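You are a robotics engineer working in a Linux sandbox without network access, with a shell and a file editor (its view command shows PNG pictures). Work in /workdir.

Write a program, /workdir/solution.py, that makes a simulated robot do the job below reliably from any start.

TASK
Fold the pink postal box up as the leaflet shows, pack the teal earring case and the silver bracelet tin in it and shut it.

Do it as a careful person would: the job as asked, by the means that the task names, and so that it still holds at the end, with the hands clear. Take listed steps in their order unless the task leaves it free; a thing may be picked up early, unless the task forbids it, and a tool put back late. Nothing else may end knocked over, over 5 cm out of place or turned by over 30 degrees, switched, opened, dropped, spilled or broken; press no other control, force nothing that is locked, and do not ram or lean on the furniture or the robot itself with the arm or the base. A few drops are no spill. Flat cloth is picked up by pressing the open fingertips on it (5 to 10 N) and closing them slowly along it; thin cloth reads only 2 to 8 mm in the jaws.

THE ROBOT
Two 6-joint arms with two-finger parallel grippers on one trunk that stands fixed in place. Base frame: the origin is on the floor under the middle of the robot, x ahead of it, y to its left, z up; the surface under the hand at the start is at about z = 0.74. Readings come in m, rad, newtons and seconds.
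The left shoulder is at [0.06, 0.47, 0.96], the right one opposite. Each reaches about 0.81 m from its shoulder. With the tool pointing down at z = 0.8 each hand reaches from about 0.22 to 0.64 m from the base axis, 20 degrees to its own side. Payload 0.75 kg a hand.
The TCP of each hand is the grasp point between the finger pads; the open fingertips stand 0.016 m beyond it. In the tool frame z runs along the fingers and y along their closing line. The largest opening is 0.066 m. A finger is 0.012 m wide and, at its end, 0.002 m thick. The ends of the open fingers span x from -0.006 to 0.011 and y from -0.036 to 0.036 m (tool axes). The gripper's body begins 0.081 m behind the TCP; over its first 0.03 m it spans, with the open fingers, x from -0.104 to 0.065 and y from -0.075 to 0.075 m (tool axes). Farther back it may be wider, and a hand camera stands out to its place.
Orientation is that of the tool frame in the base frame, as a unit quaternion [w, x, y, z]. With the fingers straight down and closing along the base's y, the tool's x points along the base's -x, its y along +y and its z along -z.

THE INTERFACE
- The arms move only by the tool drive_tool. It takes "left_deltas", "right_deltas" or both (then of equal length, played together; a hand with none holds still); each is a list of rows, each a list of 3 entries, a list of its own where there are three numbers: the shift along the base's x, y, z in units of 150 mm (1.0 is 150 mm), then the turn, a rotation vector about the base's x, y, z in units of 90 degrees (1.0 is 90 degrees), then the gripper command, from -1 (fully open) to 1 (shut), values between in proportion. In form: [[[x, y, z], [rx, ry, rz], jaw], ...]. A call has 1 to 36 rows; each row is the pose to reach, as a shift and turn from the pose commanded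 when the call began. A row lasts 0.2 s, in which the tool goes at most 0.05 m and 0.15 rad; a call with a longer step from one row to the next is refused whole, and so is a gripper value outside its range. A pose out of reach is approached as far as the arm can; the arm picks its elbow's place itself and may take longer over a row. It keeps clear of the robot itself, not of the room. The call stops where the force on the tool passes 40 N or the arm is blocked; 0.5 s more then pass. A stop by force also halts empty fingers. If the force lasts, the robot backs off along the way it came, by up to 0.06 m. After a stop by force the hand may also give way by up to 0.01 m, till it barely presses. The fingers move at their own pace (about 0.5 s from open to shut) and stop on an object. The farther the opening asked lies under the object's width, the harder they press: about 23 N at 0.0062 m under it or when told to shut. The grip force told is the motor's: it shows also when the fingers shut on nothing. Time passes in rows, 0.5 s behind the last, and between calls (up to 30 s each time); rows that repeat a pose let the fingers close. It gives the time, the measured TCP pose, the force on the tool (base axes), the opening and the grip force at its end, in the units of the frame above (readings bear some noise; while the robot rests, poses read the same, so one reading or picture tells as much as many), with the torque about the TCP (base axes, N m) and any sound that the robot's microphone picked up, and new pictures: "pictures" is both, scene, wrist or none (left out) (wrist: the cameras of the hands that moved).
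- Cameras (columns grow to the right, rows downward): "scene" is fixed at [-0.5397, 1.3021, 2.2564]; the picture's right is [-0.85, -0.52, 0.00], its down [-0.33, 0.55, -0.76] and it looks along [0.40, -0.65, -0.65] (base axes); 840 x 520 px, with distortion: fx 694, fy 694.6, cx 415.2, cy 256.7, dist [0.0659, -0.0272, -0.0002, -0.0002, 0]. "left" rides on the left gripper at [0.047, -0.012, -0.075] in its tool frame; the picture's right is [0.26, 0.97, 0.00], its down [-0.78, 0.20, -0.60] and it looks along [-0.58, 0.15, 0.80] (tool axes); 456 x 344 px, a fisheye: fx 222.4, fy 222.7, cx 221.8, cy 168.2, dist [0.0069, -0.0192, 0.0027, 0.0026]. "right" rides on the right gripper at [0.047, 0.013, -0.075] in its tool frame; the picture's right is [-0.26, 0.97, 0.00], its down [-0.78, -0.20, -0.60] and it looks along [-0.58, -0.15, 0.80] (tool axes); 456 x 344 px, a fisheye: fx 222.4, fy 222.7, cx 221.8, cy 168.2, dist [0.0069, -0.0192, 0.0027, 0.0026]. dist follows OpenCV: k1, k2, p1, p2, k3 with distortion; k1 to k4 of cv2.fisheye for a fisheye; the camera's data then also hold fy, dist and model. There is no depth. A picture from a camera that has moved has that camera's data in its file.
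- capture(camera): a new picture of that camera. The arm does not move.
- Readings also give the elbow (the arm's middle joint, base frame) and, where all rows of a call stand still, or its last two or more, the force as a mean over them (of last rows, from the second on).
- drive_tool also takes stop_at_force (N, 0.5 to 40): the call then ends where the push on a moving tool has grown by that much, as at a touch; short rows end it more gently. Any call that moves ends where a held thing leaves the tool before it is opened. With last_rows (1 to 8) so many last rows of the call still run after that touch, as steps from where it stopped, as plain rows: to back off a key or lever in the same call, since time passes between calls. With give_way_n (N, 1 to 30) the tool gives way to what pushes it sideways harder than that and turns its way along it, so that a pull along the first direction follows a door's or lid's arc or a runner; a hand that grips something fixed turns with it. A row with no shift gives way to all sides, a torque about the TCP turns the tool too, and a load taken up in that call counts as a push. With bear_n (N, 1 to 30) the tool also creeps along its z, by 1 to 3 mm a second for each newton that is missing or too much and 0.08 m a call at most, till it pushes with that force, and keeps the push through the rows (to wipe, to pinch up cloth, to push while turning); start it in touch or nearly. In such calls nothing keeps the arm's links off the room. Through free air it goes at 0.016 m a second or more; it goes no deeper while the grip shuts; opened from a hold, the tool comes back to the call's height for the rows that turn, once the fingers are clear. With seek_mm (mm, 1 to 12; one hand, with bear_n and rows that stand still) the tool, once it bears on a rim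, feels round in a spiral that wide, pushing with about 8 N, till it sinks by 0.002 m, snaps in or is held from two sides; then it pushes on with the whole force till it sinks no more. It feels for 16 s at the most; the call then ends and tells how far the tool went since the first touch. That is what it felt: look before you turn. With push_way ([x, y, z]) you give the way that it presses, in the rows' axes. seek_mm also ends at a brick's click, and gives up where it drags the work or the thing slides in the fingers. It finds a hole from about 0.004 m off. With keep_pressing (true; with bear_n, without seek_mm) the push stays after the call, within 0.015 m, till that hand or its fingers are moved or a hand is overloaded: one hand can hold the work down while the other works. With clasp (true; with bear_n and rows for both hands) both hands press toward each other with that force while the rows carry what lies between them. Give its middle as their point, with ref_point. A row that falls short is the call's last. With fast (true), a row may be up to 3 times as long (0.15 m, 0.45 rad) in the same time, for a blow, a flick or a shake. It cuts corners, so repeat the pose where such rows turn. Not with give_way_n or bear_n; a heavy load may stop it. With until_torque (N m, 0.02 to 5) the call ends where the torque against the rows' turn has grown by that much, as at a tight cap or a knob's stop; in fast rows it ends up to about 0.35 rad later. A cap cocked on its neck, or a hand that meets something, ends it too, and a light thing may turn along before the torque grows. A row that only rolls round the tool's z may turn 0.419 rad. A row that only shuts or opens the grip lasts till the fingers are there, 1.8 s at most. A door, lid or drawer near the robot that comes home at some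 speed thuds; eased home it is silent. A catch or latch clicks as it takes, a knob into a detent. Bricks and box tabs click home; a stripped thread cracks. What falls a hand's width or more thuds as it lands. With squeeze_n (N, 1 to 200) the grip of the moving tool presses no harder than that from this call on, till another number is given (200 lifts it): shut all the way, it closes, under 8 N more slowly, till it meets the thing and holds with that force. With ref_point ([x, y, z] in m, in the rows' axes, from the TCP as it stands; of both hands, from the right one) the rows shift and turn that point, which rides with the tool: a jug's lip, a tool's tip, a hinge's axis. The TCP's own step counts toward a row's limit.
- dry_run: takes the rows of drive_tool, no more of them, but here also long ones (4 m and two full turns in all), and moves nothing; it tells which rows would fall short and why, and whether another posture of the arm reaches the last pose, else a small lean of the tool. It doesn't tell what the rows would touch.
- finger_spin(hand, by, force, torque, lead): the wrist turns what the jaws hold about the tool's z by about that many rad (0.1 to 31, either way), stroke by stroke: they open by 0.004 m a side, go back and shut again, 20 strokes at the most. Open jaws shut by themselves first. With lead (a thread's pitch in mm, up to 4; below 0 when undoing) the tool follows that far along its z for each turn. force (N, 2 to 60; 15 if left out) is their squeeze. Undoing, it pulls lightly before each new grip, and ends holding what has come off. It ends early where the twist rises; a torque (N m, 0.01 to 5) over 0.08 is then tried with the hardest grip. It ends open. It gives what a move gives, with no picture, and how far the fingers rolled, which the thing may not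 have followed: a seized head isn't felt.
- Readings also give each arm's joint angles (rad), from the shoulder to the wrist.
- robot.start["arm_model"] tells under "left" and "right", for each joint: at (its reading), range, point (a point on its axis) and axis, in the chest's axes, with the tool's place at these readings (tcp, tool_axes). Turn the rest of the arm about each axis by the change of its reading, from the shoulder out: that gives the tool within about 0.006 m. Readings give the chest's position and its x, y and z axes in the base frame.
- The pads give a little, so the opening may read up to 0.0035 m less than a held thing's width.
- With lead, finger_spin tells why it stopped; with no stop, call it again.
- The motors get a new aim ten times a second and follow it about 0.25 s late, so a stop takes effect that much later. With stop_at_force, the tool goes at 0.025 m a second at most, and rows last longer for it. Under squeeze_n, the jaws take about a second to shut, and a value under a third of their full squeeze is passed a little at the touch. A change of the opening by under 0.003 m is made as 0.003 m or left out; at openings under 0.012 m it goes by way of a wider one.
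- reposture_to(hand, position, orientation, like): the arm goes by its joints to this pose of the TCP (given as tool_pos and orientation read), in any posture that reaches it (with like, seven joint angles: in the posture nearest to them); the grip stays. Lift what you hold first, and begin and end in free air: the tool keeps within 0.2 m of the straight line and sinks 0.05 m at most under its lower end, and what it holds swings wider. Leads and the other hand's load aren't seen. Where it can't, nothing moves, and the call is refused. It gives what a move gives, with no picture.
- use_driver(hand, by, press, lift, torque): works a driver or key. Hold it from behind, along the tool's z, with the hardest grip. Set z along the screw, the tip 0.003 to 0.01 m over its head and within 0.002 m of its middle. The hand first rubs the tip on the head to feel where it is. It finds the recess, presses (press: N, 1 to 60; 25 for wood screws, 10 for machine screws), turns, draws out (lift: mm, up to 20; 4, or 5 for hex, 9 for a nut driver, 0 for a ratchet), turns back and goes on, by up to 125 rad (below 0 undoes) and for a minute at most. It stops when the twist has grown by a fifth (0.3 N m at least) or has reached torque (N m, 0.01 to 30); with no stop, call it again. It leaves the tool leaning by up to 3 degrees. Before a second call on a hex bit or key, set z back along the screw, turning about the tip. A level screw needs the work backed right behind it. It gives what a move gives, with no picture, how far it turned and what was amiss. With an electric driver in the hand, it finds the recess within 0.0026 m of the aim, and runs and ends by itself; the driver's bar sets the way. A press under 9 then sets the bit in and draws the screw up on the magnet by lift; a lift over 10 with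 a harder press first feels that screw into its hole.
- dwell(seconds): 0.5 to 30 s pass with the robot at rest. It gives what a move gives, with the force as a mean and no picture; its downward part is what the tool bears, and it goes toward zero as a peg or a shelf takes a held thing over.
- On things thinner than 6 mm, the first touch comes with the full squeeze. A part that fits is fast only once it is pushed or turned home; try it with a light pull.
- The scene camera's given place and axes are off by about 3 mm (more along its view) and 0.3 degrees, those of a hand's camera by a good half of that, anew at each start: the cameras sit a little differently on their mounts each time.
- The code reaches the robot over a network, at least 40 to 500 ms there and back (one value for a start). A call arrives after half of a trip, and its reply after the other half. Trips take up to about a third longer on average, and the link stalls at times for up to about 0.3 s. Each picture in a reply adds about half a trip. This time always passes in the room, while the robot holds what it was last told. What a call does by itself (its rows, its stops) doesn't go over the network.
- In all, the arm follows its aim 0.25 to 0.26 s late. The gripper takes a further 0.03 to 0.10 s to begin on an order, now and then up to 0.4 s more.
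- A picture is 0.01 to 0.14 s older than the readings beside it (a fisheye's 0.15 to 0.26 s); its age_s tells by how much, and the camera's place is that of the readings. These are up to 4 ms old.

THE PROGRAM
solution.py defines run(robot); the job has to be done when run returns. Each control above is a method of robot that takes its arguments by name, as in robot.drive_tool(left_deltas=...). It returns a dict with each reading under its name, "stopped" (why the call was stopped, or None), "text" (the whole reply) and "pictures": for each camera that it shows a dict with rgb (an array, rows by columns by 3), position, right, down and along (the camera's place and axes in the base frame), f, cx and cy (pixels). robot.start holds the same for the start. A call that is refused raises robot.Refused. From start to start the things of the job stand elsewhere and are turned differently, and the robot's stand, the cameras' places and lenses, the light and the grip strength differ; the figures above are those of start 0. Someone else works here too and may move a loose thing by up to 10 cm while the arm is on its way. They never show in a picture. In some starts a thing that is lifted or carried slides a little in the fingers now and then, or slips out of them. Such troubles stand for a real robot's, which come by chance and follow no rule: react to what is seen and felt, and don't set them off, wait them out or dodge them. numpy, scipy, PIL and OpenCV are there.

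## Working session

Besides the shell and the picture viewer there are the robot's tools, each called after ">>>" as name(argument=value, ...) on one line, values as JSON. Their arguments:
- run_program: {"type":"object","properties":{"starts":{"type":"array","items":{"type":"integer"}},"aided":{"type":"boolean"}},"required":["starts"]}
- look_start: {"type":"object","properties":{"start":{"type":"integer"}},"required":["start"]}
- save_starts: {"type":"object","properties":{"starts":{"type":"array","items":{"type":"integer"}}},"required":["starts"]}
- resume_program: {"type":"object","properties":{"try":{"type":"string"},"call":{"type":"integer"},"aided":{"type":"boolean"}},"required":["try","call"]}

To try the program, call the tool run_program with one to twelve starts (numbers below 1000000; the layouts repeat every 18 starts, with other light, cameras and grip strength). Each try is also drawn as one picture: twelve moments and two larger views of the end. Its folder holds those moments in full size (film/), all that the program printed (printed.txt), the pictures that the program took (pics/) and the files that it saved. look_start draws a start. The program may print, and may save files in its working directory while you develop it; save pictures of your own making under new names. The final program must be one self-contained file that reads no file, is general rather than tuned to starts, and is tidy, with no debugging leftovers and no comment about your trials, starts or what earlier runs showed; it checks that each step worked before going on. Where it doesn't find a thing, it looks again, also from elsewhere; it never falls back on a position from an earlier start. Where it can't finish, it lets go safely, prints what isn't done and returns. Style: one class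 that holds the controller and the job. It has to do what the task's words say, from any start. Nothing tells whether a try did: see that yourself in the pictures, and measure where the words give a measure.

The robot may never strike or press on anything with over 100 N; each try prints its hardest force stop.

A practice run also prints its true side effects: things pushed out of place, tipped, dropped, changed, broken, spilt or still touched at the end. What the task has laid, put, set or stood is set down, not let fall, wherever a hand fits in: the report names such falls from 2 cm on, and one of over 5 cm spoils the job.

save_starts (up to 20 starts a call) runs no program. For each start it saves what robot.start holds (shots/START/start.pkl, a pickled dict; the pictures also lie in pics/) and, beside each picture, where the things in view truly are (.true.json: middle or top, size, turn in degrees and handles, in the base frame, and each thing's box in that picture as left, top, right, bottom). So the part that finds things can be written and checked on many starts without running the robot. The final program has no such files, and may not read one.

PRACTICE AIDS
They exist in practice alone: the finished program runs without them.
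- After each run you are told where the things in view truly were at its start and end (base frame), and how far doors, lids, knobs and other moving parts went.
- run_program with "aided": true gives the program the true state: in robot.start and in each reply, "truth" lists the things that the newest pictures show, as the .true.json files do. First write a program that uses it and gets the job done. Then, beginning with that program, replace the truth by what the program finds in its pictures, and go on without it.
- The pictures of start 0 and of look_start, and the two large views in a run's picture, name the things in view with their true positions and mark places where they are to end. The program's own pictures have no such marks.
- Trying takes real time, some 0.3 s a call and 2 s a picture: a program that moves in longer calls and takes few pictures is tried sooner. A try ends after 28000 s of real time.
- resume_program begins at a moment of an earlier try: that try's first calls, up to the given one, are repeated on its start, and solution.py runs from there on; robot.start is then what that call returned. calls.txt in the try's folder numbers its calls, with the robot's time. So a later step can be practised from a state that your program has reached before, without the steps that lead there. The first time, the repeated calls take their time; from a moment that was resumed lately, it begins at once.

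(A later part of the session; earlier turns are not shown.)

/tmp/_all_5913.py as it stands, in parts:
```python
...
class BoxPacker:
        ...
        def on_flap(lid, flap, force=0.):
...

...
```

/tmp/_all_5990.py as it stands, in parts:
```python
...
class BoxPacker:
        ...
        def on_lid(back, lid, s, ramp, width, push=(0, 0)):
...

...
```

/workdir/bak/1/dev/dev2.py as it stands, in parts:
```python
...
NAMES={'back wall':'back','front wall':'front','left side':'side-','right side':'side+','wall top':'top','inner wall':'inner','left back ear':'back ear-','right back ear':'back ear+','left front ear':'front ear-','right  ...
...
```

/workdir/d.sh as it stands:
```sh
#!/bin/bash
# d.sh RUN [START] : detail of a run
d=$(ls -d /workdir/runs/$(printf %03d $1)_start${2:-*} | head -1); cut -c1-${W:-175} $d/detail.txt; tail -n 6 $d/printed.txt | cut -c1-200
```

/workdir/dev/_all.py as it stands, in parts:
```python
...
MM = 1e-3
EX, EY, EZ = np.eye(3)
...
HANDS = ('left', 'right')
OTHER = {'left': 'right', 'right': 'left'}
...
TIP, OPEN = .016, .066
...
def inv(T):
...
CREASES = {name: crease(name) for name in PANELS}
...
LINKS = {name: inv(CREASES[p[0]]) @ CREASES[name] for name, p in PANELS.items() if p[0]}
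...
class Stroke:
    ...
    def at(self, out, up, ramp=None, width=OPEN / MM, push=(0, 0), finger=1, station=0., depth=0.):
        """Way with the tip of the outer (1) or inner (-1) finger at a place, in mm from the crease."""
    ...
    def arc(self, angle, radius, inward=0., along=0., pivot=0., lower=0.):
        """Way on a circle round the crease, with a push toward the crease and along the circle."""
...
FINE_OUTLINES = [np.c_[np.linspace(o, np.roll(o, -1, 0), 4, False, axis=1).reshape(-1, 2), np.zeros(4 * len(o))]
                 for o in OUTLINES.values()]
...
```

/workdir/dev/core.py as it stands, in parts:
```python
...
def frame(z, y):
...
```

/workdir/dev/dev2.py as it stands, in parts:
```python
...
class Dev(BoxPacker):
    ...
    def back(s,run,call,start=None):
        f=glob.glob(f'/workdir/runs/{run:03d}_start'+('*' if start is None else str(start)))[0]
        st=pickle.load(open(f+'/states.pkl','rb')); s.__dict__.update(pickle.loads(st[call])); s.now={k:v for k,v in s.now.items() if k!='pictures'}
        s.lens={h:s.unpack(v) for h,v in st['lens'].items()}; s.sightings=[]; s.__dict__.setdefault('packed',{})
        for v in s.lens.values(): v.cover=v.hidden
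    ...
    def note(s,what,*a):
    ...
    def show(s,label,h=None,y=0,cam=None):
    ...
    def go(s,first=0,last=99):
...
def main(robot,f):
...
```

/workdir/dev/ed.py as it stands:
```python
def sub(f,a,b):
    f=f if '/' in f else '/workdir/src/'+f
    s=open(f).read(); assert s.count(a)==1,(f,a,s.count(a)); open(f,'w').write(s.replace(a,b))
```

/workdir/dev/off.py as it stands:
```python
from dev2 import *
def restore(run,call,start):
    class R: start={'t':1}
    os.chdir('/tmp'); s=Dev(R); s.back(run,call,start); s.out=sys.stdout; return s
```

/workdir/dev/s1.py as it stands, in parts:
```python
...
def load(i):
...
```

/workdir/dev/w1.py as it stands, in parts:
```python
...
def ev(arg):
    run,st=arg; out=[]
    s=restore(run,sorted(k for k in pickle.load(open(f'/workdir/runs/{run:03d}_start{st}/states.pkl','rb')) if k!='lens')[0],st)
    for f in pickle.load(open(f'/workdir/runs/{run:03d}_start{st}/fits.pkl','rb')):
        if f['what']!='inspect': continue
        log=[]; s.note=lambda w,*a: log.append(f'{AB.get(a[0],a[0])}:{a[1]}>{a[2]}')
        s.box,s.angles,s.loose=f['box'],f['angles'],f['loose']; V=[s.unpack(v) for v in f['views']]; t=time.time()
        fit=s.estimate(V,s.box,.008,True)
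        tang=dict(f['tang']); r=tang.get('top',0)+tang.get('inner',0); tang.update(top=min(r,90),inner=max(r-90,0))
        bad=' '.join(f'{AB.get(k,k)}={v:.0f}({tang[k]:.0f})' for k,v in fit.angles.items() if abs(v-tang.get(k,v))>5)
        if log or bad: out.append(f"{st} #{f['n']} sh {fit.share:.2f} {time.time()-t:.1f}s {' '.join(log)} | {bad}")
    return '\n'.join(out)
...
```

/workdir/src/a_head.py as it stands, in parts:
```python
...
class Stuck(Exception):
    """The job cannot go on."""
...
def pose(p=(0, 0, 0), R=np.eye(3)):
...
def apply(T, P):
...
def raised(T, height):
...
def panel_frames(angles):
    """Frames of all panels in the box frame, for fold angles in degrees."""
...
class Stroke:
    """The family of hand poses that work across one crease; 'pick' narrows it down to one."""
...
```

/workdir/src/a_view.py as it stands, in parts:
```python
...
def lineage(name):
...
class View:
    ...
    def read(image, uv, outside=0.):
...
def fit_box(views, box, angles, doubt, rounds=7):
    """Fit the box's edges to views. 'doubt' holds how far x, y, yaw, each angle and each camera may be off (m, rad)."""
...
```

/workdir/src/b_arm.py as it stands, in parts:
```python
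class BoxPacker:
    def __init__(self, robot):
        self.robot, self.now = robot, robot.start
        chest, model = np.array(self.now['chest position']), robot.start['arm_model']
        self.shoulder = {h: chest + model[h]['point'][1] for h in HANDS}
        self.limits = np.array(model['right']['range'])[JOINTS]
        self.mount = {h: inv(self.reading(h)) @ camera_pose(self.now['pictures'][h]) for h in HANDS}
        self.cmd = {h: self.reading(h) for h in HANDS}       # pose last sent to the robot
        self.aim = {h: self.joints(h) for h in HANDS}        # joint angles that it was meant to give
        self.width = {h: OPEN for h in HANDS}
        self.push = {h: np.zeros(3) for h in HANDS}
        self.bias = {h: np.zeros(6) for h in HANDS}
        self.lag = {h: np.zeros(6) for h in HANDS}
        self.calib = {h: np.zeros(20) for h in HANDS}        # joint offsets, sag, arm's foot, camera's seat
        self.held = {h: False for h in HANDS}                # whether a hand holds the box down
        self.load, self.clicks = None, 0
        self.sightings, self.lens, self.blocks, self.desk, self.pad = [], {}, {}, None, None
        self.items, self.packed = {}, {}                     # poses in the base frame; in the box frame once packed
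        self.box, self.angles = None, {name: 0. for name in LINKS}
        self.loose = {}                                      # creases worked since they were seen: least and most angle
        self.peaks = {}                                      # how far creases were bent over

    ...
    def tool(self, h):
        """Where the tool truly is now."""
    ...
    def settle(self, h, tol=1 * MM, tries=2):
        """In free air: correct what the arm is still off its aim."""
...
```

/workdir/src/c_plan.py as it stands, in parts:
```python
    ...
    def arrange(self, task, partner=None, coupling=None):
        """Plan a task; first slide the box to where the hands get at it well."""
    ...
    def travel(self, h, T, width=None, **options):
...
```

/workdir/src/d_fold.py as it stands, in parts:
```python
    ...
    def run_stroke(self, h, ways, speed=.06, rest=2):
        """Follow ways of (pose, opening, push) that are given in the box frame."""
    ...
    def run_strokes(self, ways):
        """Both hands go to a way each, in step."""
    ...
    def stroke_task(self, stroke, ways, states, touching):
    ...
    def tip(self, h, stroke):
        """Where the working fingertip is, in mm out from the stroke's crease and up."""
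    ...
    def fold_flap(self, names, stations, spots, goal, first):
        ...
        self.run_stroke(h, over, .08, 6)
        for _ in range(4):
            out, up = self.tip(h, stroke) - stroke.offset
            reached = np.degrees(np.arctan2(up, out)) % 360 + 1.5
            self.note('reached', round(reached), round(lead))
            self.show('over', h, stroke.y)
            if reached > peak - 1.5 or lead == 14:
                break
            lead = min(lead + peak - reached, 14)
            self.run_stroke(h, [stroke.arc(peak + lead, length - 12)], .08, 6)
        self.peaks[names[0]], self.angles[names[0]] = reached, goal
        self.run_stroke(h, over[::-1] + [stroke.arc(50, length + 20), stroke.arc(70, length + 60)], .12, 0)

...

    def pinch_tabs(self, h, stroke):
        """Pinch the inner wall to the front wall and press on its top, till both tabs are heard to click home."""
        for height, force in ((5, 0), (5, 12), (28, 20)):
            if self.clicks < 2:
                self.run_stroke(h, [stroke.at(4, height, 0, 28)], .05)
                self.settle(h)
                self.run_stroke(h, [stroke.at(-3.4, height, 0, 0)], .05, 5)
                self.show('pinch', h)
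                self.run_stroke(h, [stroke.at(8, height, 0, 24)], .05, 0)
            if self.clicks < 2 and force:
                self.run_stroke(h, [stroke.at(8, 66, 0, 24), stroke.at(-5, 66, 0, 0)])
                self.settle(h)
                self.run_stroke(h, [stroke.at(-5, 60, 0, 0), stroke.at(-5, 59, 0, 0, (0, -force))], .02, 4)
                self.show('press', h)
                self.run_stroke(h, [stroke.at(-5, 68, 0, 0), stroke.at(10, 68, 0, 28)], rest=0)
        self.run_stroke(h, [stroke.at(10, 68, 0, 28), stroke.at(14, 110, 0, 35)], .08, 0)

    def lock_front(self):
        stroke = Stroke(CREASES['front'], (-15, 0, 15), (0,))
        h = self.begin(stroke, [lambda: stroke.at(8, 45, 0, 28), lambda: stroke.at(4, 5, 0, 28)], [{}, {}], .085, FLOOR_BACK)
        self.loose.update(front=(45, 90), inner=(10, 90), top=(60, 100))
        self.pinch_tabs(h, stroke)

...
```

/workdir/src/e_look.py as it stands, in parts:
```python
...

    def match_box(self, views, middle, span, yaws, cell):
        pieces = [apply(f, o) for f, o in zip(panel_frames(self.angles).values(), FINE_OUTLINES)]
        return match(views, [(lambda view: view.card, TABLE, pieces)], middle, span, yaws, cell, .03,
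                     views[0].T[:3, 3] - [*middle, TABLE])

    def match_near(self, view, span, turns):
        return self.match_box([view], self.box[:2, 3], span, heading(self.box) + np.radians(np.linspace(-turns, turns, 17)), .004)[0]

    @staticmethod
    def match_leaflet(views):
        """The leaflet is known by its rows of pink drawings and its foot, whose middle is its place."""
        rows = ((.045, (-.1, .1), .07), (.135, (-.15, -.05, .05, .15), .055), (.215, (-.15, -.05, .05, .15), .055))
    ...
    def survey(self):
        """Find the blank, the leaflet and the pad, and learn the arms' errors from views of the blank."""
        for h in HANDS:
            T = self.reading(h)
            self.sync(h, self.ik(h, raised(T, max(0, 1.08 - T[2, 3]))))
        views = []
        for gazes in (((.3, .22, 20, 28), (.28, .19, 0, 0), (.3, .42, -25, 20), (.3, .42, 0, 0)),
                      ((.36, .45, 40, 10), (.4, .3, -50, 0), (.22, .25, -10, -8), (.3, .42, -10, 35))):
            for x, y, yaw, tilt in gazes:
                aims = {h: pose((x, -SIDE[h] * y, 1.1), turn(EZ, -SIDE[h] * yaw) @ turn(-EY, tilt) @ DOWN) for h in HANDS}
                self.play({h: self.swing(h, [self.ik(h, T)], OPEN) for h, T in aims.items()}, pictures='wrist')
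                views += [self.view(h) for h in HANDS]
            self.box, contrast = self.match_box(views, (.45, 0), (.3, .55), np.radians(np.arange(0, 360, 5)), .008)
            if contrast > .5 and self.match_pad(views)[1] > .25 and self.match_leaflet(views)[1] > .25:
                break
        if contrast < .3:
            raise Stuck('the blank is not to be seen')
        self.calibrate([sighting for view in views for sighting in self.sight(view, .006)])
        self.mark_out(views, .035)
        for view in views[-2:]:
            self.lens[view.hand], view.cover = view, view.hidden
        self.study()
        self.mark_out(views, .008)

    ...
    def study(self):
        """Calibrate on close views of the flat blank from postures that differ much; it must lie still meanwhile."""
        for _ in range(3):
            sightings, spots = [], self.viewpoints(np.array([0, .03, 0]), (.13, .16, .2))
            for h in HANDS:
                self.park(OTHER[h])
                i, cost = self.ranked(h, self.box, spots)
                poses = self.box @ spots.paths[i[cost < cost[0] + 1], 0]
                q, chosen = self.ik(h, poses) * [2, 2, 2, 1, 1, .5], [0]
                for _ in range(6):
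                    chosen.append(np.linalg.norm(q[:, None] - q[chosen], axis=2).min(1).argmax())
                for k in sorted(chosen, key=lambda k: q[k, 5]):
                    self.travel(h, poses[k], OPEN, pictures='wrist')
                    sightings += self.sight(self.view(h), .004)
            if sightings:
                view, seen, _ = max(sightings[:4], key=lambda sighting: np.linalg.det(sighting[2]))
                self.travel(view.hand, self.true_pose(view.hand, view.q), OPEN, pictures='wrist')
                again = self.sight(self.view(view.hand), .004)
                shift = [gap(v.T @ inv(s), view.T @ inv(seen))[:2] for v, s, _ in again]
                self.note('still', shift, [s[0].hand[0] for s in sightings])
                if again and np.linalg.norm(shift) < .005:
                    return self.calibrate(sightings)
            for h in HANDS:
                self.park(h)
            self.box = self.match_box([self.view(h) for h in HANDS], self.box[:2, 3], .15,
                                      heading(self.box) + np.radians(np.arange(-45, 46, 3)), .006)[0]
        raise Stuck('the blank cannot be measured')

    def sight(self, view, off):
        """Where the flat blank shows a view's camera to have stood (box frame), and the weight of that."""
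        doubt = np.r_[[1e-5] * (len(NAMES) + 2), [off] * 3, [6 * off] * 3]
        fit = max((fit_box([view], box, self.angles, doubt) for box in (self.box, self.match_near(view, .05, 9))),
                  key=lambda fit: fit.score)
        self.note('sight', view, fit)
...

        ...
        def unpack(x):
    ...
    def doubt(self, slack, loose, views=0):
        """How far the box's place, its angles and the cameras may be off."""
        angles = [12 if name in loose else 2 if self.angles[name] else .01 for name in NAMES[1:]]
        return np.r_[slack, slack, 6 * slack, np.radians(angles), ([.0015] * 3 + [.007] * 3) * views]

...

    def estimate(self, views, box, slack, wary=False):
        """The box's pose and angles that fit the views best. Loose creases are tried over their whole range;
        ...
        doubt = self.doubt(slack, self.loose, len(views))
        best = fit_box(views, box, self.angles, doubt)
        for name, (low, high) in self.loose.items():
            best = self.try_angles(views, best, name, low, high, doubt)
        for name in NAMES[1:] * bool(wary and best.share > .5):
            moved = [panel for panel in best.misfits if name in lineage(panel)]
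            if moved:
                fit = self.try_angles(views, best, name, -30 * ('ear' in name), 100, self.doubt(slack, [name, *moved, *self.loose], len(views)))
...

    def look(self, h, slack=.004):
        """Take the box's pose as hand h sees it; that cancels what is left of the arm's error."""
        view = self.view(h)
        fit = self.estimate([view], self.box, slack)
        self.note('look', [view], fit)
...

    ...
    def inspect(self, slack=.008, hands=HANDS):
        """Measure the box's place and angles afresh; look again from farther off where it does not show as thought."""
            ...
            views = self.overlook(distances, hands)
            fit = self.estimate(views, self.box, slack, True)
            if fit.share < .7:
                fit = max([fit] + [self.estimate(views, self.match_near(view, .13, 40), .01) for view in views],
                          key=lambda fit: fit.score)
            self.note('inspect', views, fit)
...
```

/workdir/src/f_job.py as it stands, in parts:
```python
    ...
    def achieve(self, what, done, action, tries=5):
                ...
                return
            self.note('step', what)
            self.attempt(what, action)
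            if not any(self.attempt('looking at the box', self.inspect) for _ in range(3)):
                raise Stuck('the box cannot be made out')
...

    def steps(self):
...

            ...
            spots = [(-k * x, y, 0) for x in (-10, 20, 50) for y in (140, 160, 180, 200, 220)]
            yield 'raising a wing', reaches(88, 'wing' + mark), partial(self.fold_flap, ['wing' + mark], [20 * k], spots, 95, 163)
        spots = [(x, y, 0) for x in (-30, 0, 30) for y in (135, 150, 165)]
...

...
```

```bash
cd /workdir/dev; python3 tq.py 67 1 783 800 back,lid lr; python3 tq.py 67 1 848 864 back,lid lr
```

```text
784 t1829.8 30.6 0.3 box 3,-1 | l -0.3,-105.9,112.1 w66 F 1,1,1 | r 71.3,0.1,127.2 w66 F -5,-1,-0 
785 t1831.9 30.3 0.3 box 2,1 | l -0.2,-66.2,47.0 w0 F 0,1,-2 | r 69.9,0.8,126.8 w66 F -3,-2,-0 
786 t1833.1 29.5 0.1 box 2,3 | l -0.6,-62.8,54.5 w0 F -0,1,0 | r 69.5,1.1,127.2 w66 F -3,-2,0 
787 t1834.5 29.5 0.1 box 1,4 | l -0.6,-66.6,49.3 w0 F -0,0,-1 | r 69.5,1.1,127.2 w66 F -3,-1,0 
788 t1835.3 29.5 0.1 box 1,4 | l -0.1,-67.9,47.7 w0 F -1,-1,1 | r 69.5,1.1,127.3 w66 F -3,-1,-1 
789 t1841.5 29.5 0.1 box 1,4 | l 0.2,-68.5,47.1 w0 F 1,-1,1 | r 0.9,226.1,45.5 w20 F -6,1,-2 
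790 t1842.5 29.5 0.1 box 1,4 | l 0.2,-68.4,47.0 w0 F -0,-1,0 | r 0.6,226.1,45.4 w20 F 5,-1,2 
791 t1843.7 29.6 0.1 box 1,4 | l 0.3,-68.5,47.0 w0 F 0,0,1 | r 1.8,205.8,46.5 w20 F -12,4,-5 
792 t1845.3 46.8 2.2 box 1,-2 | l 0.5,-68.6,47.0 w0 F 0,-2,0 | r 2.5,164.8,88.0 w20 F -12,3,-4 
793 t1846.7 58.3 4.3 box 1,-2 | l 0.5,-68.6,46.9 w0 F 0,-0,1 | r 2.1,126.4,84.6 w30 F -12,3,-4 
794 t1847.9 74.5 4.5 box 0,-3 | l 0.8,-68.9,46.7 w0 F -1,-1,2 | r 1.1,97.3,79.7 w45 F 1,1,3 
795 t1849.3 90.4 10.9 box 0,-3 | l 1.0,-69.1,46.5 w0 F -0,-3,3 | r 2.5,63.5,76.3 w52 F -3,3,3 
796 t1850.5 90.5 22.1 box 1,-4 | l 1.2,-69.3,46.4 w0 F -0,-4,3 | r -0.4,60.7,67.0 w54 F -7,5,-3 
797 t1851.7 90.5 38.5 box 0,-4 | l 1.4,-69.6,46.1 w0 F -0,-5,3 | r -0.7,57.8,62.6 w54 F 1,5,-2 
798 t1853.8 59.8 17.5 box 2,-81 | l -0.5,-149.7,132.1 w0 F -1,-1,-4 | r 3.3,39.3,65.8 w54 F -2,1,-4 
799 t1858.8 59.8 17.5 box 2,-82 | l 90.2,-84.4,143.2 w66 F 0,0,-0 | r 3.1,38.9,66.8 w54 F -0,1,-3 
848 t1979.3 34.6 11.3 box 2,3 | l 0.5,-106.3,112.6 w66 F 3,-1,1 | r 148.5,29.9,232.8 w66 F -1,-1,-0 
849 t1981.5 34.6 11.3 box 2,0 | l -1.1,-66.7,49.3 w0 F -0,-1,-4 | r 148.1,29.5,232.2 w66 F -0,-1,0 
850 t1982.7 35.0 11.4 box 1,4 | l -1.3,-62.2,54.0 w0 F -1,0,3 | r 148.1,29.5,232.3 w66 F -0,-1,0 
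851 t1983.8 35.0 11.4 box 1,4 | l 2.7,-66.6,48.7 w0 F 1,0,0 | r 148.1,29.4,232.4 w66 F 0,-1,-1 
852 t1984.8 35.0 11.4 box 1,4 | l 3.6,-68.1,47.5 w0 F 0,1,3 | r 148.1,29.4,232.4 w66 F -1,-1,-0 
853 t1991.6 35.0 11.4 box 1,4 | l 3.4,-68.0,47.2 w0 F -1,0,3 | r 0.9,215.1,77.2 w20 F 3,0,0 
854 t1992.6 35.0 11.4 box 1,4 | l 3.4,-68.1,47.2 w0 F -0,1,3 | r -0.5,214.2,76.4 w20 F 9,2,2 
855 t1993.8 35.0 11.4 box 1,4 | l 3.5,-68.2,47.1 w0 F -0,1,3 | r -0.4,192.5,75.2 w20 F 9,-0,3 
856 t1995.2 45.9 13.5 box 1,4 | l 3.6,-68.4,47.0 w0 F -1,1,2 | r -1.5,154.5,100.1 w20 F -1,0,-4 
857 t1996.6 57.5 16.8 box 1,-2 | l 3.7,-68.5,47.0 w0 F -0,0,2 | r -0.8,117.2,91.9 w30 F 9,4,3 
858 t1997.8 73.1 17.8 box 1,-2 | l 3.8,-68.6,46.9 w0 F -1,0,2 | r 1.7,89.5,83.7 w45 F 10,4,3 
859 t1999.0 90.2 21.3 box 1,-2 | l 3.8,-68.7,46.9 w0 F 0,0,2 | r 4.8,56.7,79.5 w52 F 10,4,3 
860 t2000.2 90.4 37.4 box 1,-2 | l 3.9,-68.8,46.8 w0 F -0,0,2 | r 2.4,47.1,71.8 w56 F 10,6,4 
861 t2001.4 90.4 49.6 box 0,-2 | l 3.9,-68.9,46.7 w0 F -1,1,3 | r 2.0,44.7,67.4 w52 F 2,3,-2 
862 t2003.3 90.4 47.7 box 0,-4 | l -1.1,-152.0,131.8 w0 F 0,-1,-5 | r 1.9,43.9,68.5 w52 F 1,3,-1 
863 t2009.2 90.4 43.5 box -0,-8 | l 98.6,-25.1,171.7 w66 F 0,-0,-1 | r 1.3,43.2,70.8 w52 F -0,1,-1 
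```

```bash
cd /workdir; PYTHONPATH=dev python3 - <<'E'
from ed import sub
s=open('src/d_fold.py').read()
a=s.index('    def pinch_tabs'); b=s.index('    def lock_front')
s=s[:a]+'''    def pinch_tabs(self, h, stroke):
        """Pinch the inner wall to the front wall and draw it down, till both tabs are heard to click home."""
        for height, width, force in ((5, 0, 0), (25, 7, 14), (5, 0, 0), (30, 5, 22)):
            if self.clicks < 2:
                self.run_stroke(h, [stroke.at(8, height, 0, 26)], .05)
                self.settle(h, 1.5 * MM)
                self.run_stroke(h, [stroke.at(-3.4, height, 0, width)], .05, 4)
                self.show('pinch', h)
                self.run_stroke(h, [stroke.at(-3.4, height, 0, width, (0, -force)), stroke.at(-3.4, max(height - 12, 5), 0, width, (0, -force))], .02, 3)
                self.show('pinch', h)
                self.run_stroke(h, [stroke.at(8, max(height - 12, 5), 0, 26)], .05, 3)
        self.run_stroke(h, [stroke.at(10, 68, 0, 28), stroke.at(14, 110, 0, 35)], .08, 0)

'''+s[b:]
open('src/d_fold.py','w').write(s)
E
cat > solution.py <<'E'
import sys; sys.path.insert(0,'/workdir/dev')
from dev2 import *
def job(s):
    s.back(62,493,1); s.quiet=('over','pinch','press','lift'); s.go(8,8)
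def run(robot): main(robot,job)
E
cd dev; python3 -c "from dev2 import *"
```

```text
(no output)
```

>>> resume_program(try="062_start1", call=493, aided=true)

```text
start 1: the program ran to its end; ended at 1209 s after 20 calls; force stops 0; side effects: none; picture: runs/068_start1/film.png
truly, at the start (base frame, m): pink postal box middle [0.433, 0.057, 0.741], turned -162.0 degrees; teal earring case middle [0.404, -0.387, 0.757], turned 26.0 degrees; pink postal box inside top [0.433, 0.056, 0.743], turned -162.0 degrees; silver bracelet tin middle [0.373, -0.303, 0.757], turned 20.0 degrees; pink postal box right side middle [0.323, 0.022, 0.741], turned to -0.0 degrees (shut 90.0, open 0.0); pink postal box right front ear middle [0.296, 0.105, 0.741], turned to -0.0 degrees (shut 90.0, open 0.0); pink postal box front wall middle [0.405, 0.144, 0.741], turned to -0.0 degrees (shut 90.0, open 0.0); pink postal box right back ear middle [0.349, -0.061, 0.741], turned to 0.0 degrees (shut 90.0, open 0.0); pink postal box wall top middle [0.395, 0.175, 0.741], turned to -0.0 degrees (shut 90.0, open 0.0); pink postal box back wall middle [0.46, -0.029, 0.741], turned to -0.0 degrees (shut 90.0, open 0.0); grey order pad middle [0.388, -0.345, 0.744], turned 20.0 degrees; pink postal box inner wall middle [0.386, 0.205, 0.741], turned to -0.0 degrees (shut 90.0, open 0.0); pink postal box left side middle [0.543, 0.092, 0.741], turned to -0.0 degrees (shut 90.0, open 0.0); pink postal box right lid wing middle [0.389, -0.145, 0.741], turned to 0.0 degrees (shut 90.0, open 0.0); pink postal box left front ear middle [0.516, 0.176, 0.741], turned to -0.0 degrees (shut 90.0, open 0.0); pink postal box lid middle [0.486, -0.111, 0.741], turned to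 -0.0 degrees (shut 90.0, open 0.0)
truly, at the end (base frame, m): pink postal box middle [0.382, 0.036, 0.742], turned -140.0 degrees; teal earring case middle [0.404, -0.387, 0.757], turned 26.0 degrees; pink postal box inside top [0.383, 0.035, 0.743], turned -140.0 degrees; silver bracelet tin middle [0.373, -0.303, 0.757], turned 20.0 degrees; pink postal box right back ear middle [0.378, -0.048, 0.771], turned to 84.4 degrees (shut 90.0, open 0.0); pink postal box back wall middle [0.441, -0.033, 0.742], turned to 0.0 degrees (shut 90.0, open 0.0); pink postal box right side middle [0.316, -0.02, 0.771], turned to 88.7 degrees (shut 90.0, open 0.0); pink postal box left back ear middle [0.465, 0.027, 0.771], turned to 85.3 degrees (shut 90.0, open 0.0); pink postal box wall top middle [0.344, 0.081, 0.8], turned to 80.9 degrees (shut 90.0, open 0.0); pink postal box left side middle [0.449, 0.092, 0.771], turned to 89.1 degrees (shut 90.0, open 0.0); pink postal box inner wall middle [0.347, 0.078, 0.772], turned to 98.3 degrees (shut 90.0, open 0.0); pink postal box lid middle [0.496, -0.098, 0.742], turned to -0.1 degrees (shut 90.0, open 0.0); pink postal box front wall middle [0.342, 0.083, 0.771], turned to 89.6 degrees (shut 90.0, open 0.0); pink postal box right lid wing middle [0.42, -0.167, 0.742], turned to 0.4 degrees (shut 90.0, open 0.0); pink postal box left lid wing middle [0.576, -0.034, 0.742], turned to 0.2 degrees (shut 90.0, open 0.0); pink postal box lid flap middle [0.548, -0.16, 0.742], turned to 0.0 degrees (shut 90.0, open 0.0)
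truly, parts that move: pink postal box right side turns from 90 (shut) to 0 (open) degrees: -0 at the start, -0 to 88.7 on the way, 88.7 at the end; pink postal box right front ear turns from 90 (shut) to 0 (open) degrees: -0 at the start, -0 to 89.6 on the way, 89.6 at the end; pink postal box front wall turns from 90 (shut) to 0 (open) degrees: -0 at the start, -0 to 89.8 on the way, 89.6 at the end; pink postal box right back ear turns from 90 (shut) to 0 (open) degrees: 0 at the start, 0 to 84.4 on the way, 84.4 at the end; pink postal box wall top turns from 90 (shut) to 0 (open) degrees: -0 at the start, -0 to 80.9 on the way, 80.9 at the end; pink postal box back wall turns from 90 (shut) to 0 (open) degrees: -0 at the start, -0 to 0.1 on the way, 0 at the end; pink postal box inner wall turns from 90 (shut) to 0 (open) degrees: -0 at the start, -0 to 109 on the way, 98.3 at the end; pink postal box left side turns from 90 (shut) to 0 (open) degrees: -0 at the start, -0 to 90 on the way, 89.1 at the end
```

```bash
cd /workdir; ./d.sh 68; cd dev; python3 tq.py 68 1 499 520 front,top,inner l
```

```text
== locking the inner wall #493 t=1160 real=0
plan left 1.6 at 0.39,0.04,221
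  stroke -15,0,-45,-1 hold 19,15 z -0.4,0.0,-0.9
  look #495 r sh 0.85 n 149 err -0,-1,-1,0.0 
  look #499 l sh 0.93 n 86 err -4,-2,-0,0.1 
    pinch #504 box -4,-2,-0,0.4 s+=89 eF+=90 front=90 top=75 inner=105 s-=89 eF-=90 | l -19.0,-59.7,5.9 F -1,3,1 w8
    pinch #506 box -4,-2,-0,0.4  | l -19.0,-59.7,6.0 F -2,3,0 w8
   >> 507 heard: click, click
wary #513 front 0 88
wary #513 top 0 91
wary #513 inner 0 89
wary #513 side- 0 90
wary #513 front ear- 0 91
  inspect #513  sh 0.83 n 455 err -4,0,0,0.2 front=88(90) top=90(81)! inner=90(98)!
END 513 t 1208.7 real 39
499 t1184.0 89.8 69.5 108.7 box 3,2 | l -15.8,-55.2,111.4 w28 F -1,5,-0 
500 t1187.3 89.8 69.6 108.6 box 4,2 | l -14.5,-57.0,3.0 w28 F -2,1,2 
501 t1188.5 89.8 69.6 108.6 box 4,2 | l -14.9,-59.6,3.7 w28 F 1,-5,0 
502 t1189.7 89.8 69.6 108.6 box 4,2 | l -15.3,-55.6,6.4 w28 F -1,3,-2 
503 t1191.7 89.8 75.2 105.0 box 4,2 | l -15.2,-57.5,6.0 w8 F -1,3,1 
505 t1193.4 89.8 75.2 105.1 box 4,2 | l -15.2,-57.5,6.0 w8 F -2,3,0 
507 t1195.1 89.6 80.9 98.3 box 4,2 | l -16.3,-55.7,6.2 w26 F 0,-2,-1 CLICK
508 t1197.6 89.6 80.9 98.3 box 4,2 | l -16.3,-55.8,113.4 w36 F 0,-2,-5 
509 t1199.8 89.6 80.9 98.3 box 4,2 | l -16.6,-55.4,113.9 w36 F 0,-1,-4 
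510 t1205.5 89.6 80.9 98.3 box 4,2 | l -16.7,-54.5,115.5 w36 F -2,2,-3 
511 t1208.7 89.6 80.9 98.3 box 4,2 | l -61.8,-18.1,164.3 w66 F -1,6,1 
```

```bash
cd /workdir; PYTHONPATH=dev python3 - <<'E'
from ed import sub
s=open('src/d_fold.py').read()
a=s.index('    def pinch_tabs'); b=s.index('    def lock_front')
s=s[:a]+'''    def pinch_tabs(self, h, stroke):
        """Pinch the inner wall to the front wall and draw it down, till both tabs are heard to click home."""
        for height, width, force in ((16, 7, 12), (25, 6, 18), (32, 4, 24)):
            if self.clicks < 2:
                self.run_stroke(h, [stroke.at(8, height, 0, 26)], .05)
                self.settle(h, 2 * MM)
                self.run_stroke(h, [stroke.at(-3.4, height, 0, width)], .05, 4)
                self.show('pinch', h)
                self.run_stroke(h, [stroke.at(-3.4, height - down, 0, width, (0, -force)) for down in (0, 8)], .02, 3)
                self.show('pinch', h)
                self.run_stroke(h, [stroke.at(-3.4, height - 8, 0, 0)] * 4 + [stroke.at(8, height - 8, 0, 26)], .05, 3)
        self.run_stroke(h, [stroke.at(10, 68, 0, 28), stroke.at(14, 110, 0, 35)], .08, 0)

'''+s[b:]
open('src/d_fold.py','w').write(s)
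E
cd dev; python3 -c "from dev2 import *"
```

```text
(no output)
```

>>> resume_program(try="062_start1", call=493, aided=true)

```text
start 1: the program ran to its end; ended at 1217 s after 21 calls; force stops 0; side effects: none; picture: runs/069_start1/film.png
truly, at the start (base frame, m): pink postal box middle [0.433, 0.057, 0.741], turned -162.0 degrees; teal earring case middle [0.404, -0.387, 0.757], turned 26.0 degrees; pink postal box inside top [0.433, 0.056, 0.743], turned -162.0 degrees; silver bracelet tin middle [0.373, -0.303, 0.757], turned 20.0 degrees; pink postal box right side middle [0.323, 0.022, 0.741], turned to -0.0 degrees (shut 90.0, open 0.0); pink postal box right front ear middle [0.296, 0.105, 0.741], turned to -0.0 degrees (shut 90.0, open 0.0); pink postal box front wall middle [0.405, 0.144, 0.741], turned to -0.0 degrees (shut 90.0, open 0.0); pink postal box right back ear middle [0.349, -0.061, 0.741], turned to 0.0 degrees (shut 90.0, open 0.0); pink postal box wall top middle [0.395, 0.175, 0.741], turned to -0.0 degrees (shut 90.0, open 0.0); pink postal box back wall middle [0.46, -0.029, 0.741], turned to -0.0 degrees (shut 90.0, open 0.0); grey order pad middle [0.388, -0.345, 0.744], turned 20.0 degrees; pink postal box inner wall middle [0.386, 0.205, 0.741], turned to -0.0 degrees (shut 90.0, open 0.0); pink postal box left side middle [0.543, 0.092, 0.741], turned to -0.0 degrees (shut 90.0, open 0.0); pink postal box right lid wing middle [0.389, -0.145, 0.741], turned to 0.0 degrees (shut 90.0, open 0.0); pink postal box left front ear middle [0.516, 0.176, 0.741], turned to -0.0 degrees (shut 90.0, open 0.0); pink postal box lid middle [0.486, -0.111, 0.741], turned to -0.0 degrees (shut 90.0, open 0.0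)
truly, at the end (base frame, m): pink postal box middle [0.383, 0.037, 0.742], turned -140.0 degrees; teal earring case middle [0.404, -0.387, 0.757], turned 26.0 degrees; pink postal box inside top [0.384, 0.036, 0.743], turned -140.0 degrees; silver bracelet tin middle [0.373, -0.303, 0.757], turned 20.0 degrees; pink postal box wall top middle [0.345, 0.081, 0.8], turned to 80.6 degrees (shut 90.0, open 0.0); pink postal box inner wall middle [0.348, 0.079, 0.772], turned to 98.6 degrees (shut 90.0, open 0.0); pink postal box front wall middle [0.343, 0.084, 0.771], turned to 89.6 degrees (shut 90.0, open 0.0); pink postal box left side middle [0.449, 0.093, 0.771], turned to 89.8 degrees (shut 90.0, open 0.0); pink postal box right side middle [0.317, -0.02, 0.771], turned to 88.8 degrees (shut 90.0, open 0.0); pink postal box right back ear middle [0.379, -0.047, 0.771], turned to 84.4 degrees (shut 90.0, open 0.0); pink postal box left back ear middle [0.466, 0.028, 0.771], turned to 85.3 degrees (shut 90.0, open 0.0); pink postal box back wall middle [0.442, -0.032, 0.742], turned to 0.0 degrees (shut 90.0, open 0.0); pink postal box left lid wing middle [0.577, -0.033, 0.742], turned to 0.2 degrees (shut 90.0, open 0.0); pink postal box lid middle [0.497, -0.097, 0.742], turned to -0.1 degrees (shut 90.0, open 0.0); pink postal box right lid wing middle [0.421, -0.166, 0.742], turned to 0.4 degrees (shut 90.0, open 0.0); pink postal box lid flap middle [0.55, -0.159, 0.742], turned to 0.0 degrees (shut 90.0, open 0.0)
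truly, parts that move: pink postal box right side turns from 90 (shut) to 0 (open) degrees: -0 at the start, -0 to 88.8 on the way, 88.8 at the end; pink postal box right front ear turns from 90 (shut) to 0 (open) degrees: -0 at the start, -0 to 89.6 on the way, 89.6 at the end; pink postal box front wall turns from 90 (shut) to 0 (open) degrees: -0 at the start, -0 to 90.4 on the way, 89.6 at the end; pink postal box right back ear turns from 90 (shut) to 0 (open) degrees: 0 at the start, 0 to 84.4 on the way, 84.4 at the end; pink postal box wall top turns from 90 (shut) to 0 (open) degrees: -0 at the start, -0 to 80.6 on the way, 80.6 at the end; pink postal box back wall turns from 90 (shut) to 0 (open) degrees: -0 at the start, -0 to 0.1 on the way, 0 at the end; pink postal box inner wall turns from 90 (shut) to 0 (open) degrees: -0 at the start, -0 to 109 on the way, 98.6 at the end; pink postal box left side turns from 90 (shut) to 0 (open) degrees: -0 at the start, -0 to 90 on the way, 89.8 at the end
```

```bash
cd /workdir; ./d.sh 69; cd dev; python3 tq.py 69 1 499 520 front,top,inner l
```

```text
== locking the inner wall #493 t=1160 real=0
plan left 1.6 at 0.39,0.04,221
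  stroke -15,0,-45,-1 hold 19,15 z -0.4,0.0,-0.9
  look #495 r sh 0.92 n 159 err -2,-2,-1,0.1 
  look #500 l sh 0.93 n 84 err -3,-2,-0,0.2 
    pinch #504 box -4,-2,-0,0.3 s+=88 eF+=90 front=90 top=72 inner=108 s-=90 eF-=90 | l -18.5,-59.6,15.5 F -2,2,-0 w8
   >> 505 heard: click, click
    pinch #506 box -4,-2,-0,0.3 top=80 inner=100 | l -18.6,-59.3,13.8 F 0,-7,21 w9
  inspect #514  sh 0.90 n 527 err -3,-2,0,0.4 front=89(90) top=90(81)! inner=90(99)!
END 514 t 1216.5 real 34
499 t1182.6 89.8 69.5 108.8 box 4,2 | l -20.5,-57.0,115.7 w28 F 1,-6,2 
500 t1184.8 89.8 69.5 108.7 box 4,2 | l -15.2,-55.7,110.6 w28 F -1,1,-1 
501 t1187.9 89.8 69.5 108.7 box 4,2 | l -14.7,-57.5,12.8 w25 F -1,-0,-0 
502 t1189.1 89.8 69.5 108.6 box 4,2 | l -15.0,-56.9,15.6 w25 F -2,5,-3 
503 t1190.7 90.0 71.8 108.4 box 4,2 | l -15.0,-57.5,15.6 w8 F -2,2,-0 
505 t1192.8 90.4 80.3 100.1 box 4,2 | l -15.0,-57.0,13.8 w9 F 0,-7,21 CLICK
507 t1195.3 89.6 80.6 98.6 box 4,2 | l -15.2,-55.9,8.5 w27 F -2,5,-2 
508 t1197.8 89.6 80.6 98.6 box 4,2 | l -15.4,-57.7,112.0 w36 F 0,-2,-5 
509 t1200.1 89.6 80.6 98.6 box 4,2 | l -15.5,-57.1,112.6 w36 F 0,-1,-4 
510 t1206.1 89.6 80.6 98.6 box 4,2 | l -186.0,-350.8,327.2 w36 F 1,1,1 
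511 t1209.3 89.6 80.6 98.6 box 4,2 | l -186.4,-351.1,327.1 w36 F 0,1,1 
512 t1216.5 89.6 80.6 98.6 box 4,2 | l -127.7,-5.3,178.9 w66 F 2,-6,-1 
```

```bash
cd /workdir; cat > src/e_shut.py <<'E'

    # ---------------------------------------------------------------- shutting

    def touch(self, stroke, name, s, ramp, width=0., force=0., **angles):
        """Way with a fingertip on a panel's outer face, s mm from its crease, when the box has these angles."""
        F = inv(stroke.frame) @ panel_frames({**self.angles, **angles})[name]
        out, _, up = apply(F, np.array([s, 0, -1.5 if width else -3]) * MM) / MM
        return stroke.at(out, up, ramp, width, force * F[:3:2, 2], -1)

    def press_on(self, h, stroke, ways):
        """Go through ways against a spring; what the hand is held back at each is made up at the next."""
        stroke.offset = np.zeros(2)
        for T, width, push in ways:
            self.run_stroke(h, [(pose(stroke.frame[:3, :3:2] @ stroke.offset * MM) @ T, width, push)])
            lack = (T - inv(self.box) @ self.tool(h))[:3, 3] @ stroke.frame[:3, :3:2] / MM
            stroke.offset = np.clip(stroke.offset + .6 * lack, -15, 15)
            self.note('lack', lack.round())
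            self.show('push', h)

    def shut(self):
        """One hand pushes the lid over and backs the box; the other tucks the flap in and presses the lid home."""
        pusher, tucker = Stroke(CREASES['back'], (-15, 0, 15), (0,)), Stroke(CREASES['front'], (-15, 0, 15), (0, -8, 8))
        on_lid, on_flap, tucker.width = partial(self.touch, pusher, 'lid'), partial(self.touch, tucker, 'flap'), 0.

        def cup(lid):
            """One finger on the lid and the other behind the upright back wall."""
            span = (50 * np.cos(np.radians(lid)) + 10, 50 * np.sin(np.radians(lid)) + 1.5)
            return on_lid(50, np.degrees(np.arctan2(*span)), np.hypot(*span), 4, back=90, lid=lid)

        back, lid, flap = (self.angles[name] for name in ('back', 'lid', 'flap'))
        states = [{'back': max(b, back), 'lid': min(max(l, lid), 50)} for b, l in ((45, 0), (60, 2), (75, 4), (88, 20))]

        def over():
            return [on_lid(110, 55, 20, back=back - 12), on_lid(92, 55, 20, back=back - 8)] + [
                on_lid(*way, **state) for way, state in zip(((80, 55, 20), (60, 55, 30, 1), (52, 58, 45, 2), (50, 60, 56, 4)), states)] \
                + [cup(38), cup(54)]

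        swept = [{'back': 90, 'lid': a} for a in (38, 54)]
        push = self.stroke_task(pusher, over(), [{}] * 2 + states + swept, .1)
        tuck = self.stroke_task(tucker, [tucker.at(3, 50, 50)] + [on_flap(40, 35, back=90, lid=a, flap=b) for a, b in ((50, flap), (68, 106))],
                                [swept[1], swept[1], {'back': 90, 'lid': 68, 'flap': 106}, swept[0]], .03)
        plan = self.arrange(push, tuck, (np.float32(pusher.grid[push.picks, :1] - tucker.grid[tuck.picks, 0]) / 20) ** 2)
        h, g = plan.hand, OTHER[plan.hand]
        pusher.pick, tucker.pick = push.picks[plan.path], tuck.picks[plan.other]
        self.note('shut', h, pusher.grid[pusher.pick], tucker.grid[tucker.pick])

        self.travel(g, self.box @ tucker.at(45, 110, 30)[0], OPEN, pictures='wrist')
        self.look(g)
        self.run_stroke(g, [tucker.at(20, 50, 50), tucker.at(4, 50, 50)], .1)
        self.settle(g, 2 * MM)
        self.push[g] = self.box[:3, 1] / 2
        self.travel(h, self.box @ over()[0][0], .02)
        self.loose.update(back=(85, 90), lid=(40, 65), flap=(40, 60))
        self.box = self.box @ pose(-EY * np.clip(self.tip(g, tucker)[0] - .5, 0, 12) * MM)
        self.run_stroke(h, over()[1:3], rest=0)
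        self.press_on(h, pusher, over()[3:6] + [cup(a) for a in (29, 38, 46, 54, 54)])
        self.angles.update(back=89., lid=52.)
        self.show('stop', g)
        self.run_stroke(g, [tucker.at(20, 50, 50)], .01, 0)
        self.show('free', h)
        self.run_stroke(g, [tucker.at(60, 60, 45), tucker.at(90, 130, 30)], .1, 0)
        self.inspect(.006, [g])
        for bent in (107, 111, 115):
            if self.angles['lid'] < 61:
                self.travel(g, self.box @ raised(on_flap(44, 35)[0], .04), 0.)
                self.run_stroke(g, [on_flap(44, 35, flap=self.angles['flap'] - 12)])
                self.settle(g)
                for way in [on_flap(r, 35, 0, force, flap=a) for r, force, a in ((44, 1, 62), (42, 2, 85), (38, 3, bent))]:
                    self.run_stroke(g, [way], .04, 1)
                    self.show('bend', g)
            else:
                self.travel(g, self.box @ tucker.at(40, 90, 35)[0], 0.)
                self.run_stroke(g, [tucker.at(10, 72, 35), on_flap(36, 35, 0, 3, flap=bent)], .04)
            for lid in [a for a in (56, 62, 68, 73) if a > self.angles['lid']]:
                self.run_strokes({h: cup(lid), g: on_flap(min(38, 168 - 2 * lid), 35, 0, 3, lid=lid, flap=bent)})
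                self.show('in', g)
            self.loose.update(back=(85, 90), lid=(62, 78), flap=(55, 105))
            self.angles.update(lid=72., flap=100.)
            self.run_stroke(g, [tucker.at(30, 85, 35), tucker.at(70, 130, 30)], .08, 0)
            self.inspect(.006, [g])
            if self.angles['flap'] < 82:
                self.loose.update(lid=(40, 65))
                self.run_stroke(h, [cup(52)], .04)
                self.inspect(.006, [g])
            elif self.angles['back'] + self.angles['lid'] > 157:
                break
        else:
            raise Stuck('the flap does not go in')
        self.loose.update(back=(85, 90), lid=(55, 95), flap=(40, 100))
        self.travel(g, self.box @ tucker.at(-22, 135, 30)[0], 0.)
        self.run_stroke(g, [tucker.at(-22, 95, 30)], rest=0)
        self.run_stroke(g, [tucker.at(-22, 62, 30, push=(0, -3)), tucker.at(-22, 53, 30, push=(0, -6))], .03, 12)
        self.show('down', g)
        self.run_stroke(h, [on_lid(55, 40, 60, back=70, lid=60), on_lid(100, 40, 60, back=55, lid=55)], .08, 0)
        self.run_stroke(g, [tucker.at(-22, 70, 30), tucker.at(-10, 130, 30)], .05, 0)
        self.angles.update(lid=92., flap=86.)
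E
PYTHONPATH=dev python3 - <<'E'
from ed import sub
sub('e_look.py',"""    def match_box(self, views, middle, span, yaws, cell):
        pieces = [apply(f, o) for f, o in zip(panel_frames(self.angles).values(), FINE_OUTLINES)]""",
"""    @staticmethod
    def match_box(views, angles, middle, span, yaws, cell):
        pieces = [apply(f, o) for f, o in zip(panel_frames(angles).values(), FINE_OUTLINES)]""")
sub('e_look.py',"""    def match_near(self, view, span, turns):
        return self.match_box([view], self.box[:2, 3], span,""","""    def match_near(self, view, angles, span, turns):
        return self.match_box([view], angles, self.box[:2, 3], span,""")
sub('e_look.py',"self.match_box(views, (.45, 0)","self.match_box(views, self.angles, (.45, 0)")
sub('e_look.py',"for h in HANDS], self.box[:2, 3], .15,","for h in HANDS], self.angles, self.box[:2, 3], .15,")
sub('e_look.py',"self.match_near(view, .05, 9)","self.match_near(view, self.angles, .05, 9)")
sub('e_look.py',"def estimate(self, views, box, slack, wary=False):","def estimate(self, views, box, angles, slack, wary=False):")
sub('e_look.py',"best = fit_box(views, box, self.angles, doubt)","best = fit_box(views, box, angles, doubt)")
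sub('e_look.py',"""        for name in NAMES[1:] * bool(wary and best.share > .5):
            moved = [panel for panel in best.misfits if name in lineage(panel)]
            if moved:""","""        for name in LINKS if wary and best.share > .5 else ():
            moved = [panel for panel in best.misfits if name in lineage(panel)]
            if moved and name not in self.locked:""")
sub('e_look.py',"self.estimate([view], self.box, slack)","self.estimate([view], self.box, self.angles, slack)")
sub('e_look.py',"self.estimate(views, self.box, slack, True)","self.estimate(views, self.box, self.angles, slack, True)")
sub('e_look.py',"""                fit = max([fit] + [self.estimate(views, self.match_near(view, .13, 40), .01) for view in views],
                          key=lambda fit: fit.score)""","""                fit = max([fit] + [self.estimate(views, self.match_near(view, angles, .13, 40), angles, .01, True)
                                   for view in views for angles in (self.angles, self.former)], key=lambda fit: fit.score)""")
sub('e_look.py',"angles = [12 if name in loose else 2 if self.angles[name] else .01 for name in NAMES[1:]]","angles = [12 if name in loose else 2 if self.angles[name] and name not in self.locked else .01 for name in LINKS]")
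sub('b_arm.py',"""        self.peaks = {} ""","""        self.former = dict(self.angles)                      # the angles before the step in hand
        self.locked = {}                                     # creases that the tabs hold, and their angles
        self.peaks = {} """)
sub('f_job.py',"""            self.note('step', what)
""","""            self.note('step', what)
            self.former = dict(self.angles)
""")
sub('d_fold.py',"""        self.run_stroke(h, [stroke.at(10, 68, 0, 28), stroke.at(14, 110, 0, 35)], .08, 0)
""","""        if self.clicks > 1:
            self.locked = {name: 89.6 for name in LINKS if name.startswith(('front', 'top', 'inner', 'side'))}
            self.loose = {}
            self.angles.update(self.locked)
        self.run_stroke(h, [stroke.at(10, 68, 0, 28), stroke.at(14, 110, 0, 35)], .08, 0)
""")
sub('d_fold.py',"lead = min(lead + peak - reached, 14)","lead = min(lead + .7 * (peak - reached), 14)")
sub('d_fold.py',"self.run_stroke(h, over[::-1] + [","self.run_stroke(h, [stroke.arc(peak + lead, length - 12)] * 8 + over[::-1] + [")
sub('f_job.py',"spots, 95, 163)","spots, 95, 167)")
sub('/workdir/dev/dev2.py',"s.__dict__.setdefault('packed',{})","s.__dict__.setdefault('packed',{}); s.__dict__.setdefault('former',dict(s.angles)); s.__dict__.setdefault('locked',{n:89.6 for n in LINKS if n.startswith(('front','top','inner','side')) and s.clicks>1}); s.angles.update(s.locked)")
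sub('/workdir/dev/w1.py',"s.estimate(V,s.box,.008,True)","s.estimate(V,s.box,s.angles,.008,True)")
E
grep -n "match_near\|match_box\|estimate(" src/*.py | cut -c1-170
cat > solution.py <<'E'
import sys; sys.path.insert(0,'/workdir/dev')
from dev2 import *
def job(s):
    s.back(67,783,1); s.quiet=('push','free','stop','in','bend','down'); s.go(15,15)
def run(robot): main(robot,job)
E
cd dev; python3 w1.py 67,1
```

```text
src/e_look.py:18:    def match_box(views, angles, middle, span, yaws, cell):
src/e_look.py:23:    def match_near(self, view, angles, span, turns):
src/e_look.py:24:        return self.match_box([view], angles, self.box[:2, 3], span, heading(self.box) + np.radians(np.linspace(-turns, turns, 17)), .004)[0]
src/e_look.py:53:            self.box, contrast = self.match_box(views, self.angles, (.45, 0), (.3, .55), np.radians(np.arange(0, 360, 5)), .008)
src/e_look.py:111:            self.box = self.match_box([self.view(h) for h in HANDS], self.angles, self.box[:2, 3], .15,
src/e_look.py:118:        fit = max((fit_box([view], box, self.angles, doubt) for box in (self.box, self.match_near(view, self.angles, .05, 9))),
src/e_look.py:159:    def estimate(self, views, box, angles, slack, wary=False):
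src/e_look.py:179:        fit = self.estimate([view], self.box, self.angles, slack)
src/e_look.py:211:            fit = self.estimate(views, self.box, self.angles, slack, True)
src/e_look.py:213:                fit = max([fit] + [self.estimate(views, self.match_near(view, angles, .13, 40), angles, .01, True)
1 #527 sh 0.90 1.8s  | eF+=92(86)
1 #570 sh 0.92 1.5s  | eF+=90(85)
1 #597 sh 0.90 3.1s s+:4>88 eF+:0>91 | 
1 #658 sh 0.82 3.0s front:0>89 top:0>90 inner:0>90 | 
1 #740 sh 0.80 3.2s front:0>89 top:0>90 inner:0>89 | 
1 #764 sh 0.83 1.1s s-:17>87 | 
1 #800 sh 0.16 0.2s  | back=85(60) lid=49(18)
1 #802 sh 0.21 0.3s  | back=88(60) lid=43(18)
1 #804 sh 0.16 0.1s  | back=89(60) lid=42(18)
1 #812 sh 0.09 0.2s  | back=102(36) lid=59(14) flap=51(58)
1 #816 sh 0.22 0.5s  | back=118(36) lid=50(14) flap=42(58)
1 #821 sh 0.13 0.2s  | back=95(36) lid=65(14) flap=51(58)
1 #827 sh 0.11 0.3s  | back=86(31) lid=53(10)
1 #831 sh 0.16 0.2s  | back=93(35) lid=65(11)
1 #835 sh 0.17 0.4s  | back=93(35) lid=79(11) flap=67(50)
1 #843 sh 0.39 0.7s  | back=114(35) lid=69(11) flap=57(50)
1 #847 sh 0.89 2.4s back:173>18 lid:563>12 | 
1 #878 sh 0.66 1.0s front:0>90 top:36>66 | inner=65(89) flap=94(99)
1 #887 sh 0.91 0.9s  | inner=52(89)
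```

```bash
cd /workdir/dev; cat > w2.py <<'E'
from off import *
run,st,call=map(int,sys.argv[1:4]); ns=list(map(int,sys.argv[4:]))
s=restore(run,call,st); s.former=dict(s.angles)
F=[f for f in pickle.load(open(f'/workdir/runs/{run:03d}_start{st}/fits.pkl','rb')) if f['what']=='inspect' and f['n'] in ns]
for f in F:
    s.box,s.angles,s.loose=f['box'],{**f['angles'],**s.locked},f['loose']; s.tpose,s.tang=f['tpose'],f['tang']; s.ncall=f['n']
    def once(d,h,V=[s.unpack(v) for v in f['views']]):
        if d!=(.16,.21): raise Stuck('more')
        return V
    s.overlook=once; t=time.time()
    try: s.inspect()
    except Stuck as e: print('   ',e)
    print('   time',round(time.time()-t,1))
E
python3 w2.py 67 1 783 800 802 812 816 827 | grep -v wary | cut -c1-150
```

```text
  inspect #800  sh 0.76 n 248 err -0,-2,0,0.1 top=90(83)! inner=89(97)! back=57(60) lid=20(18) flap=51(52)
   time 2.1
  inspect #802  sh 0.36 n 124 err 13,24,0,22.2 top=90(83)! inner=89(97)! back=23(60)! lid=46(18)! flap=62(52)! eB+=86(89)
    more
   time 1.2
  inspect #812  sh 0.83 n 391 err -2,-2,0,0.0 top=90(83)! inner=89(97)! back=34(36) lid=17(14) flap=56(58)
   time 2.2
  inspect #816  sh 0.83 n 743 err -2,-2,0,0.1 top=90(83)! inner=89(97)! back=34(36) lid=17(14) flap=55(58)
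   time 3.8
  inspect #827  sh 0.78 n 488 err -2,-1,0,0.4 top=90(83)! inner=89(97)! back=29(31) lid=13(10) flap=47(48) eB+=86(89)
   time 3.5
```

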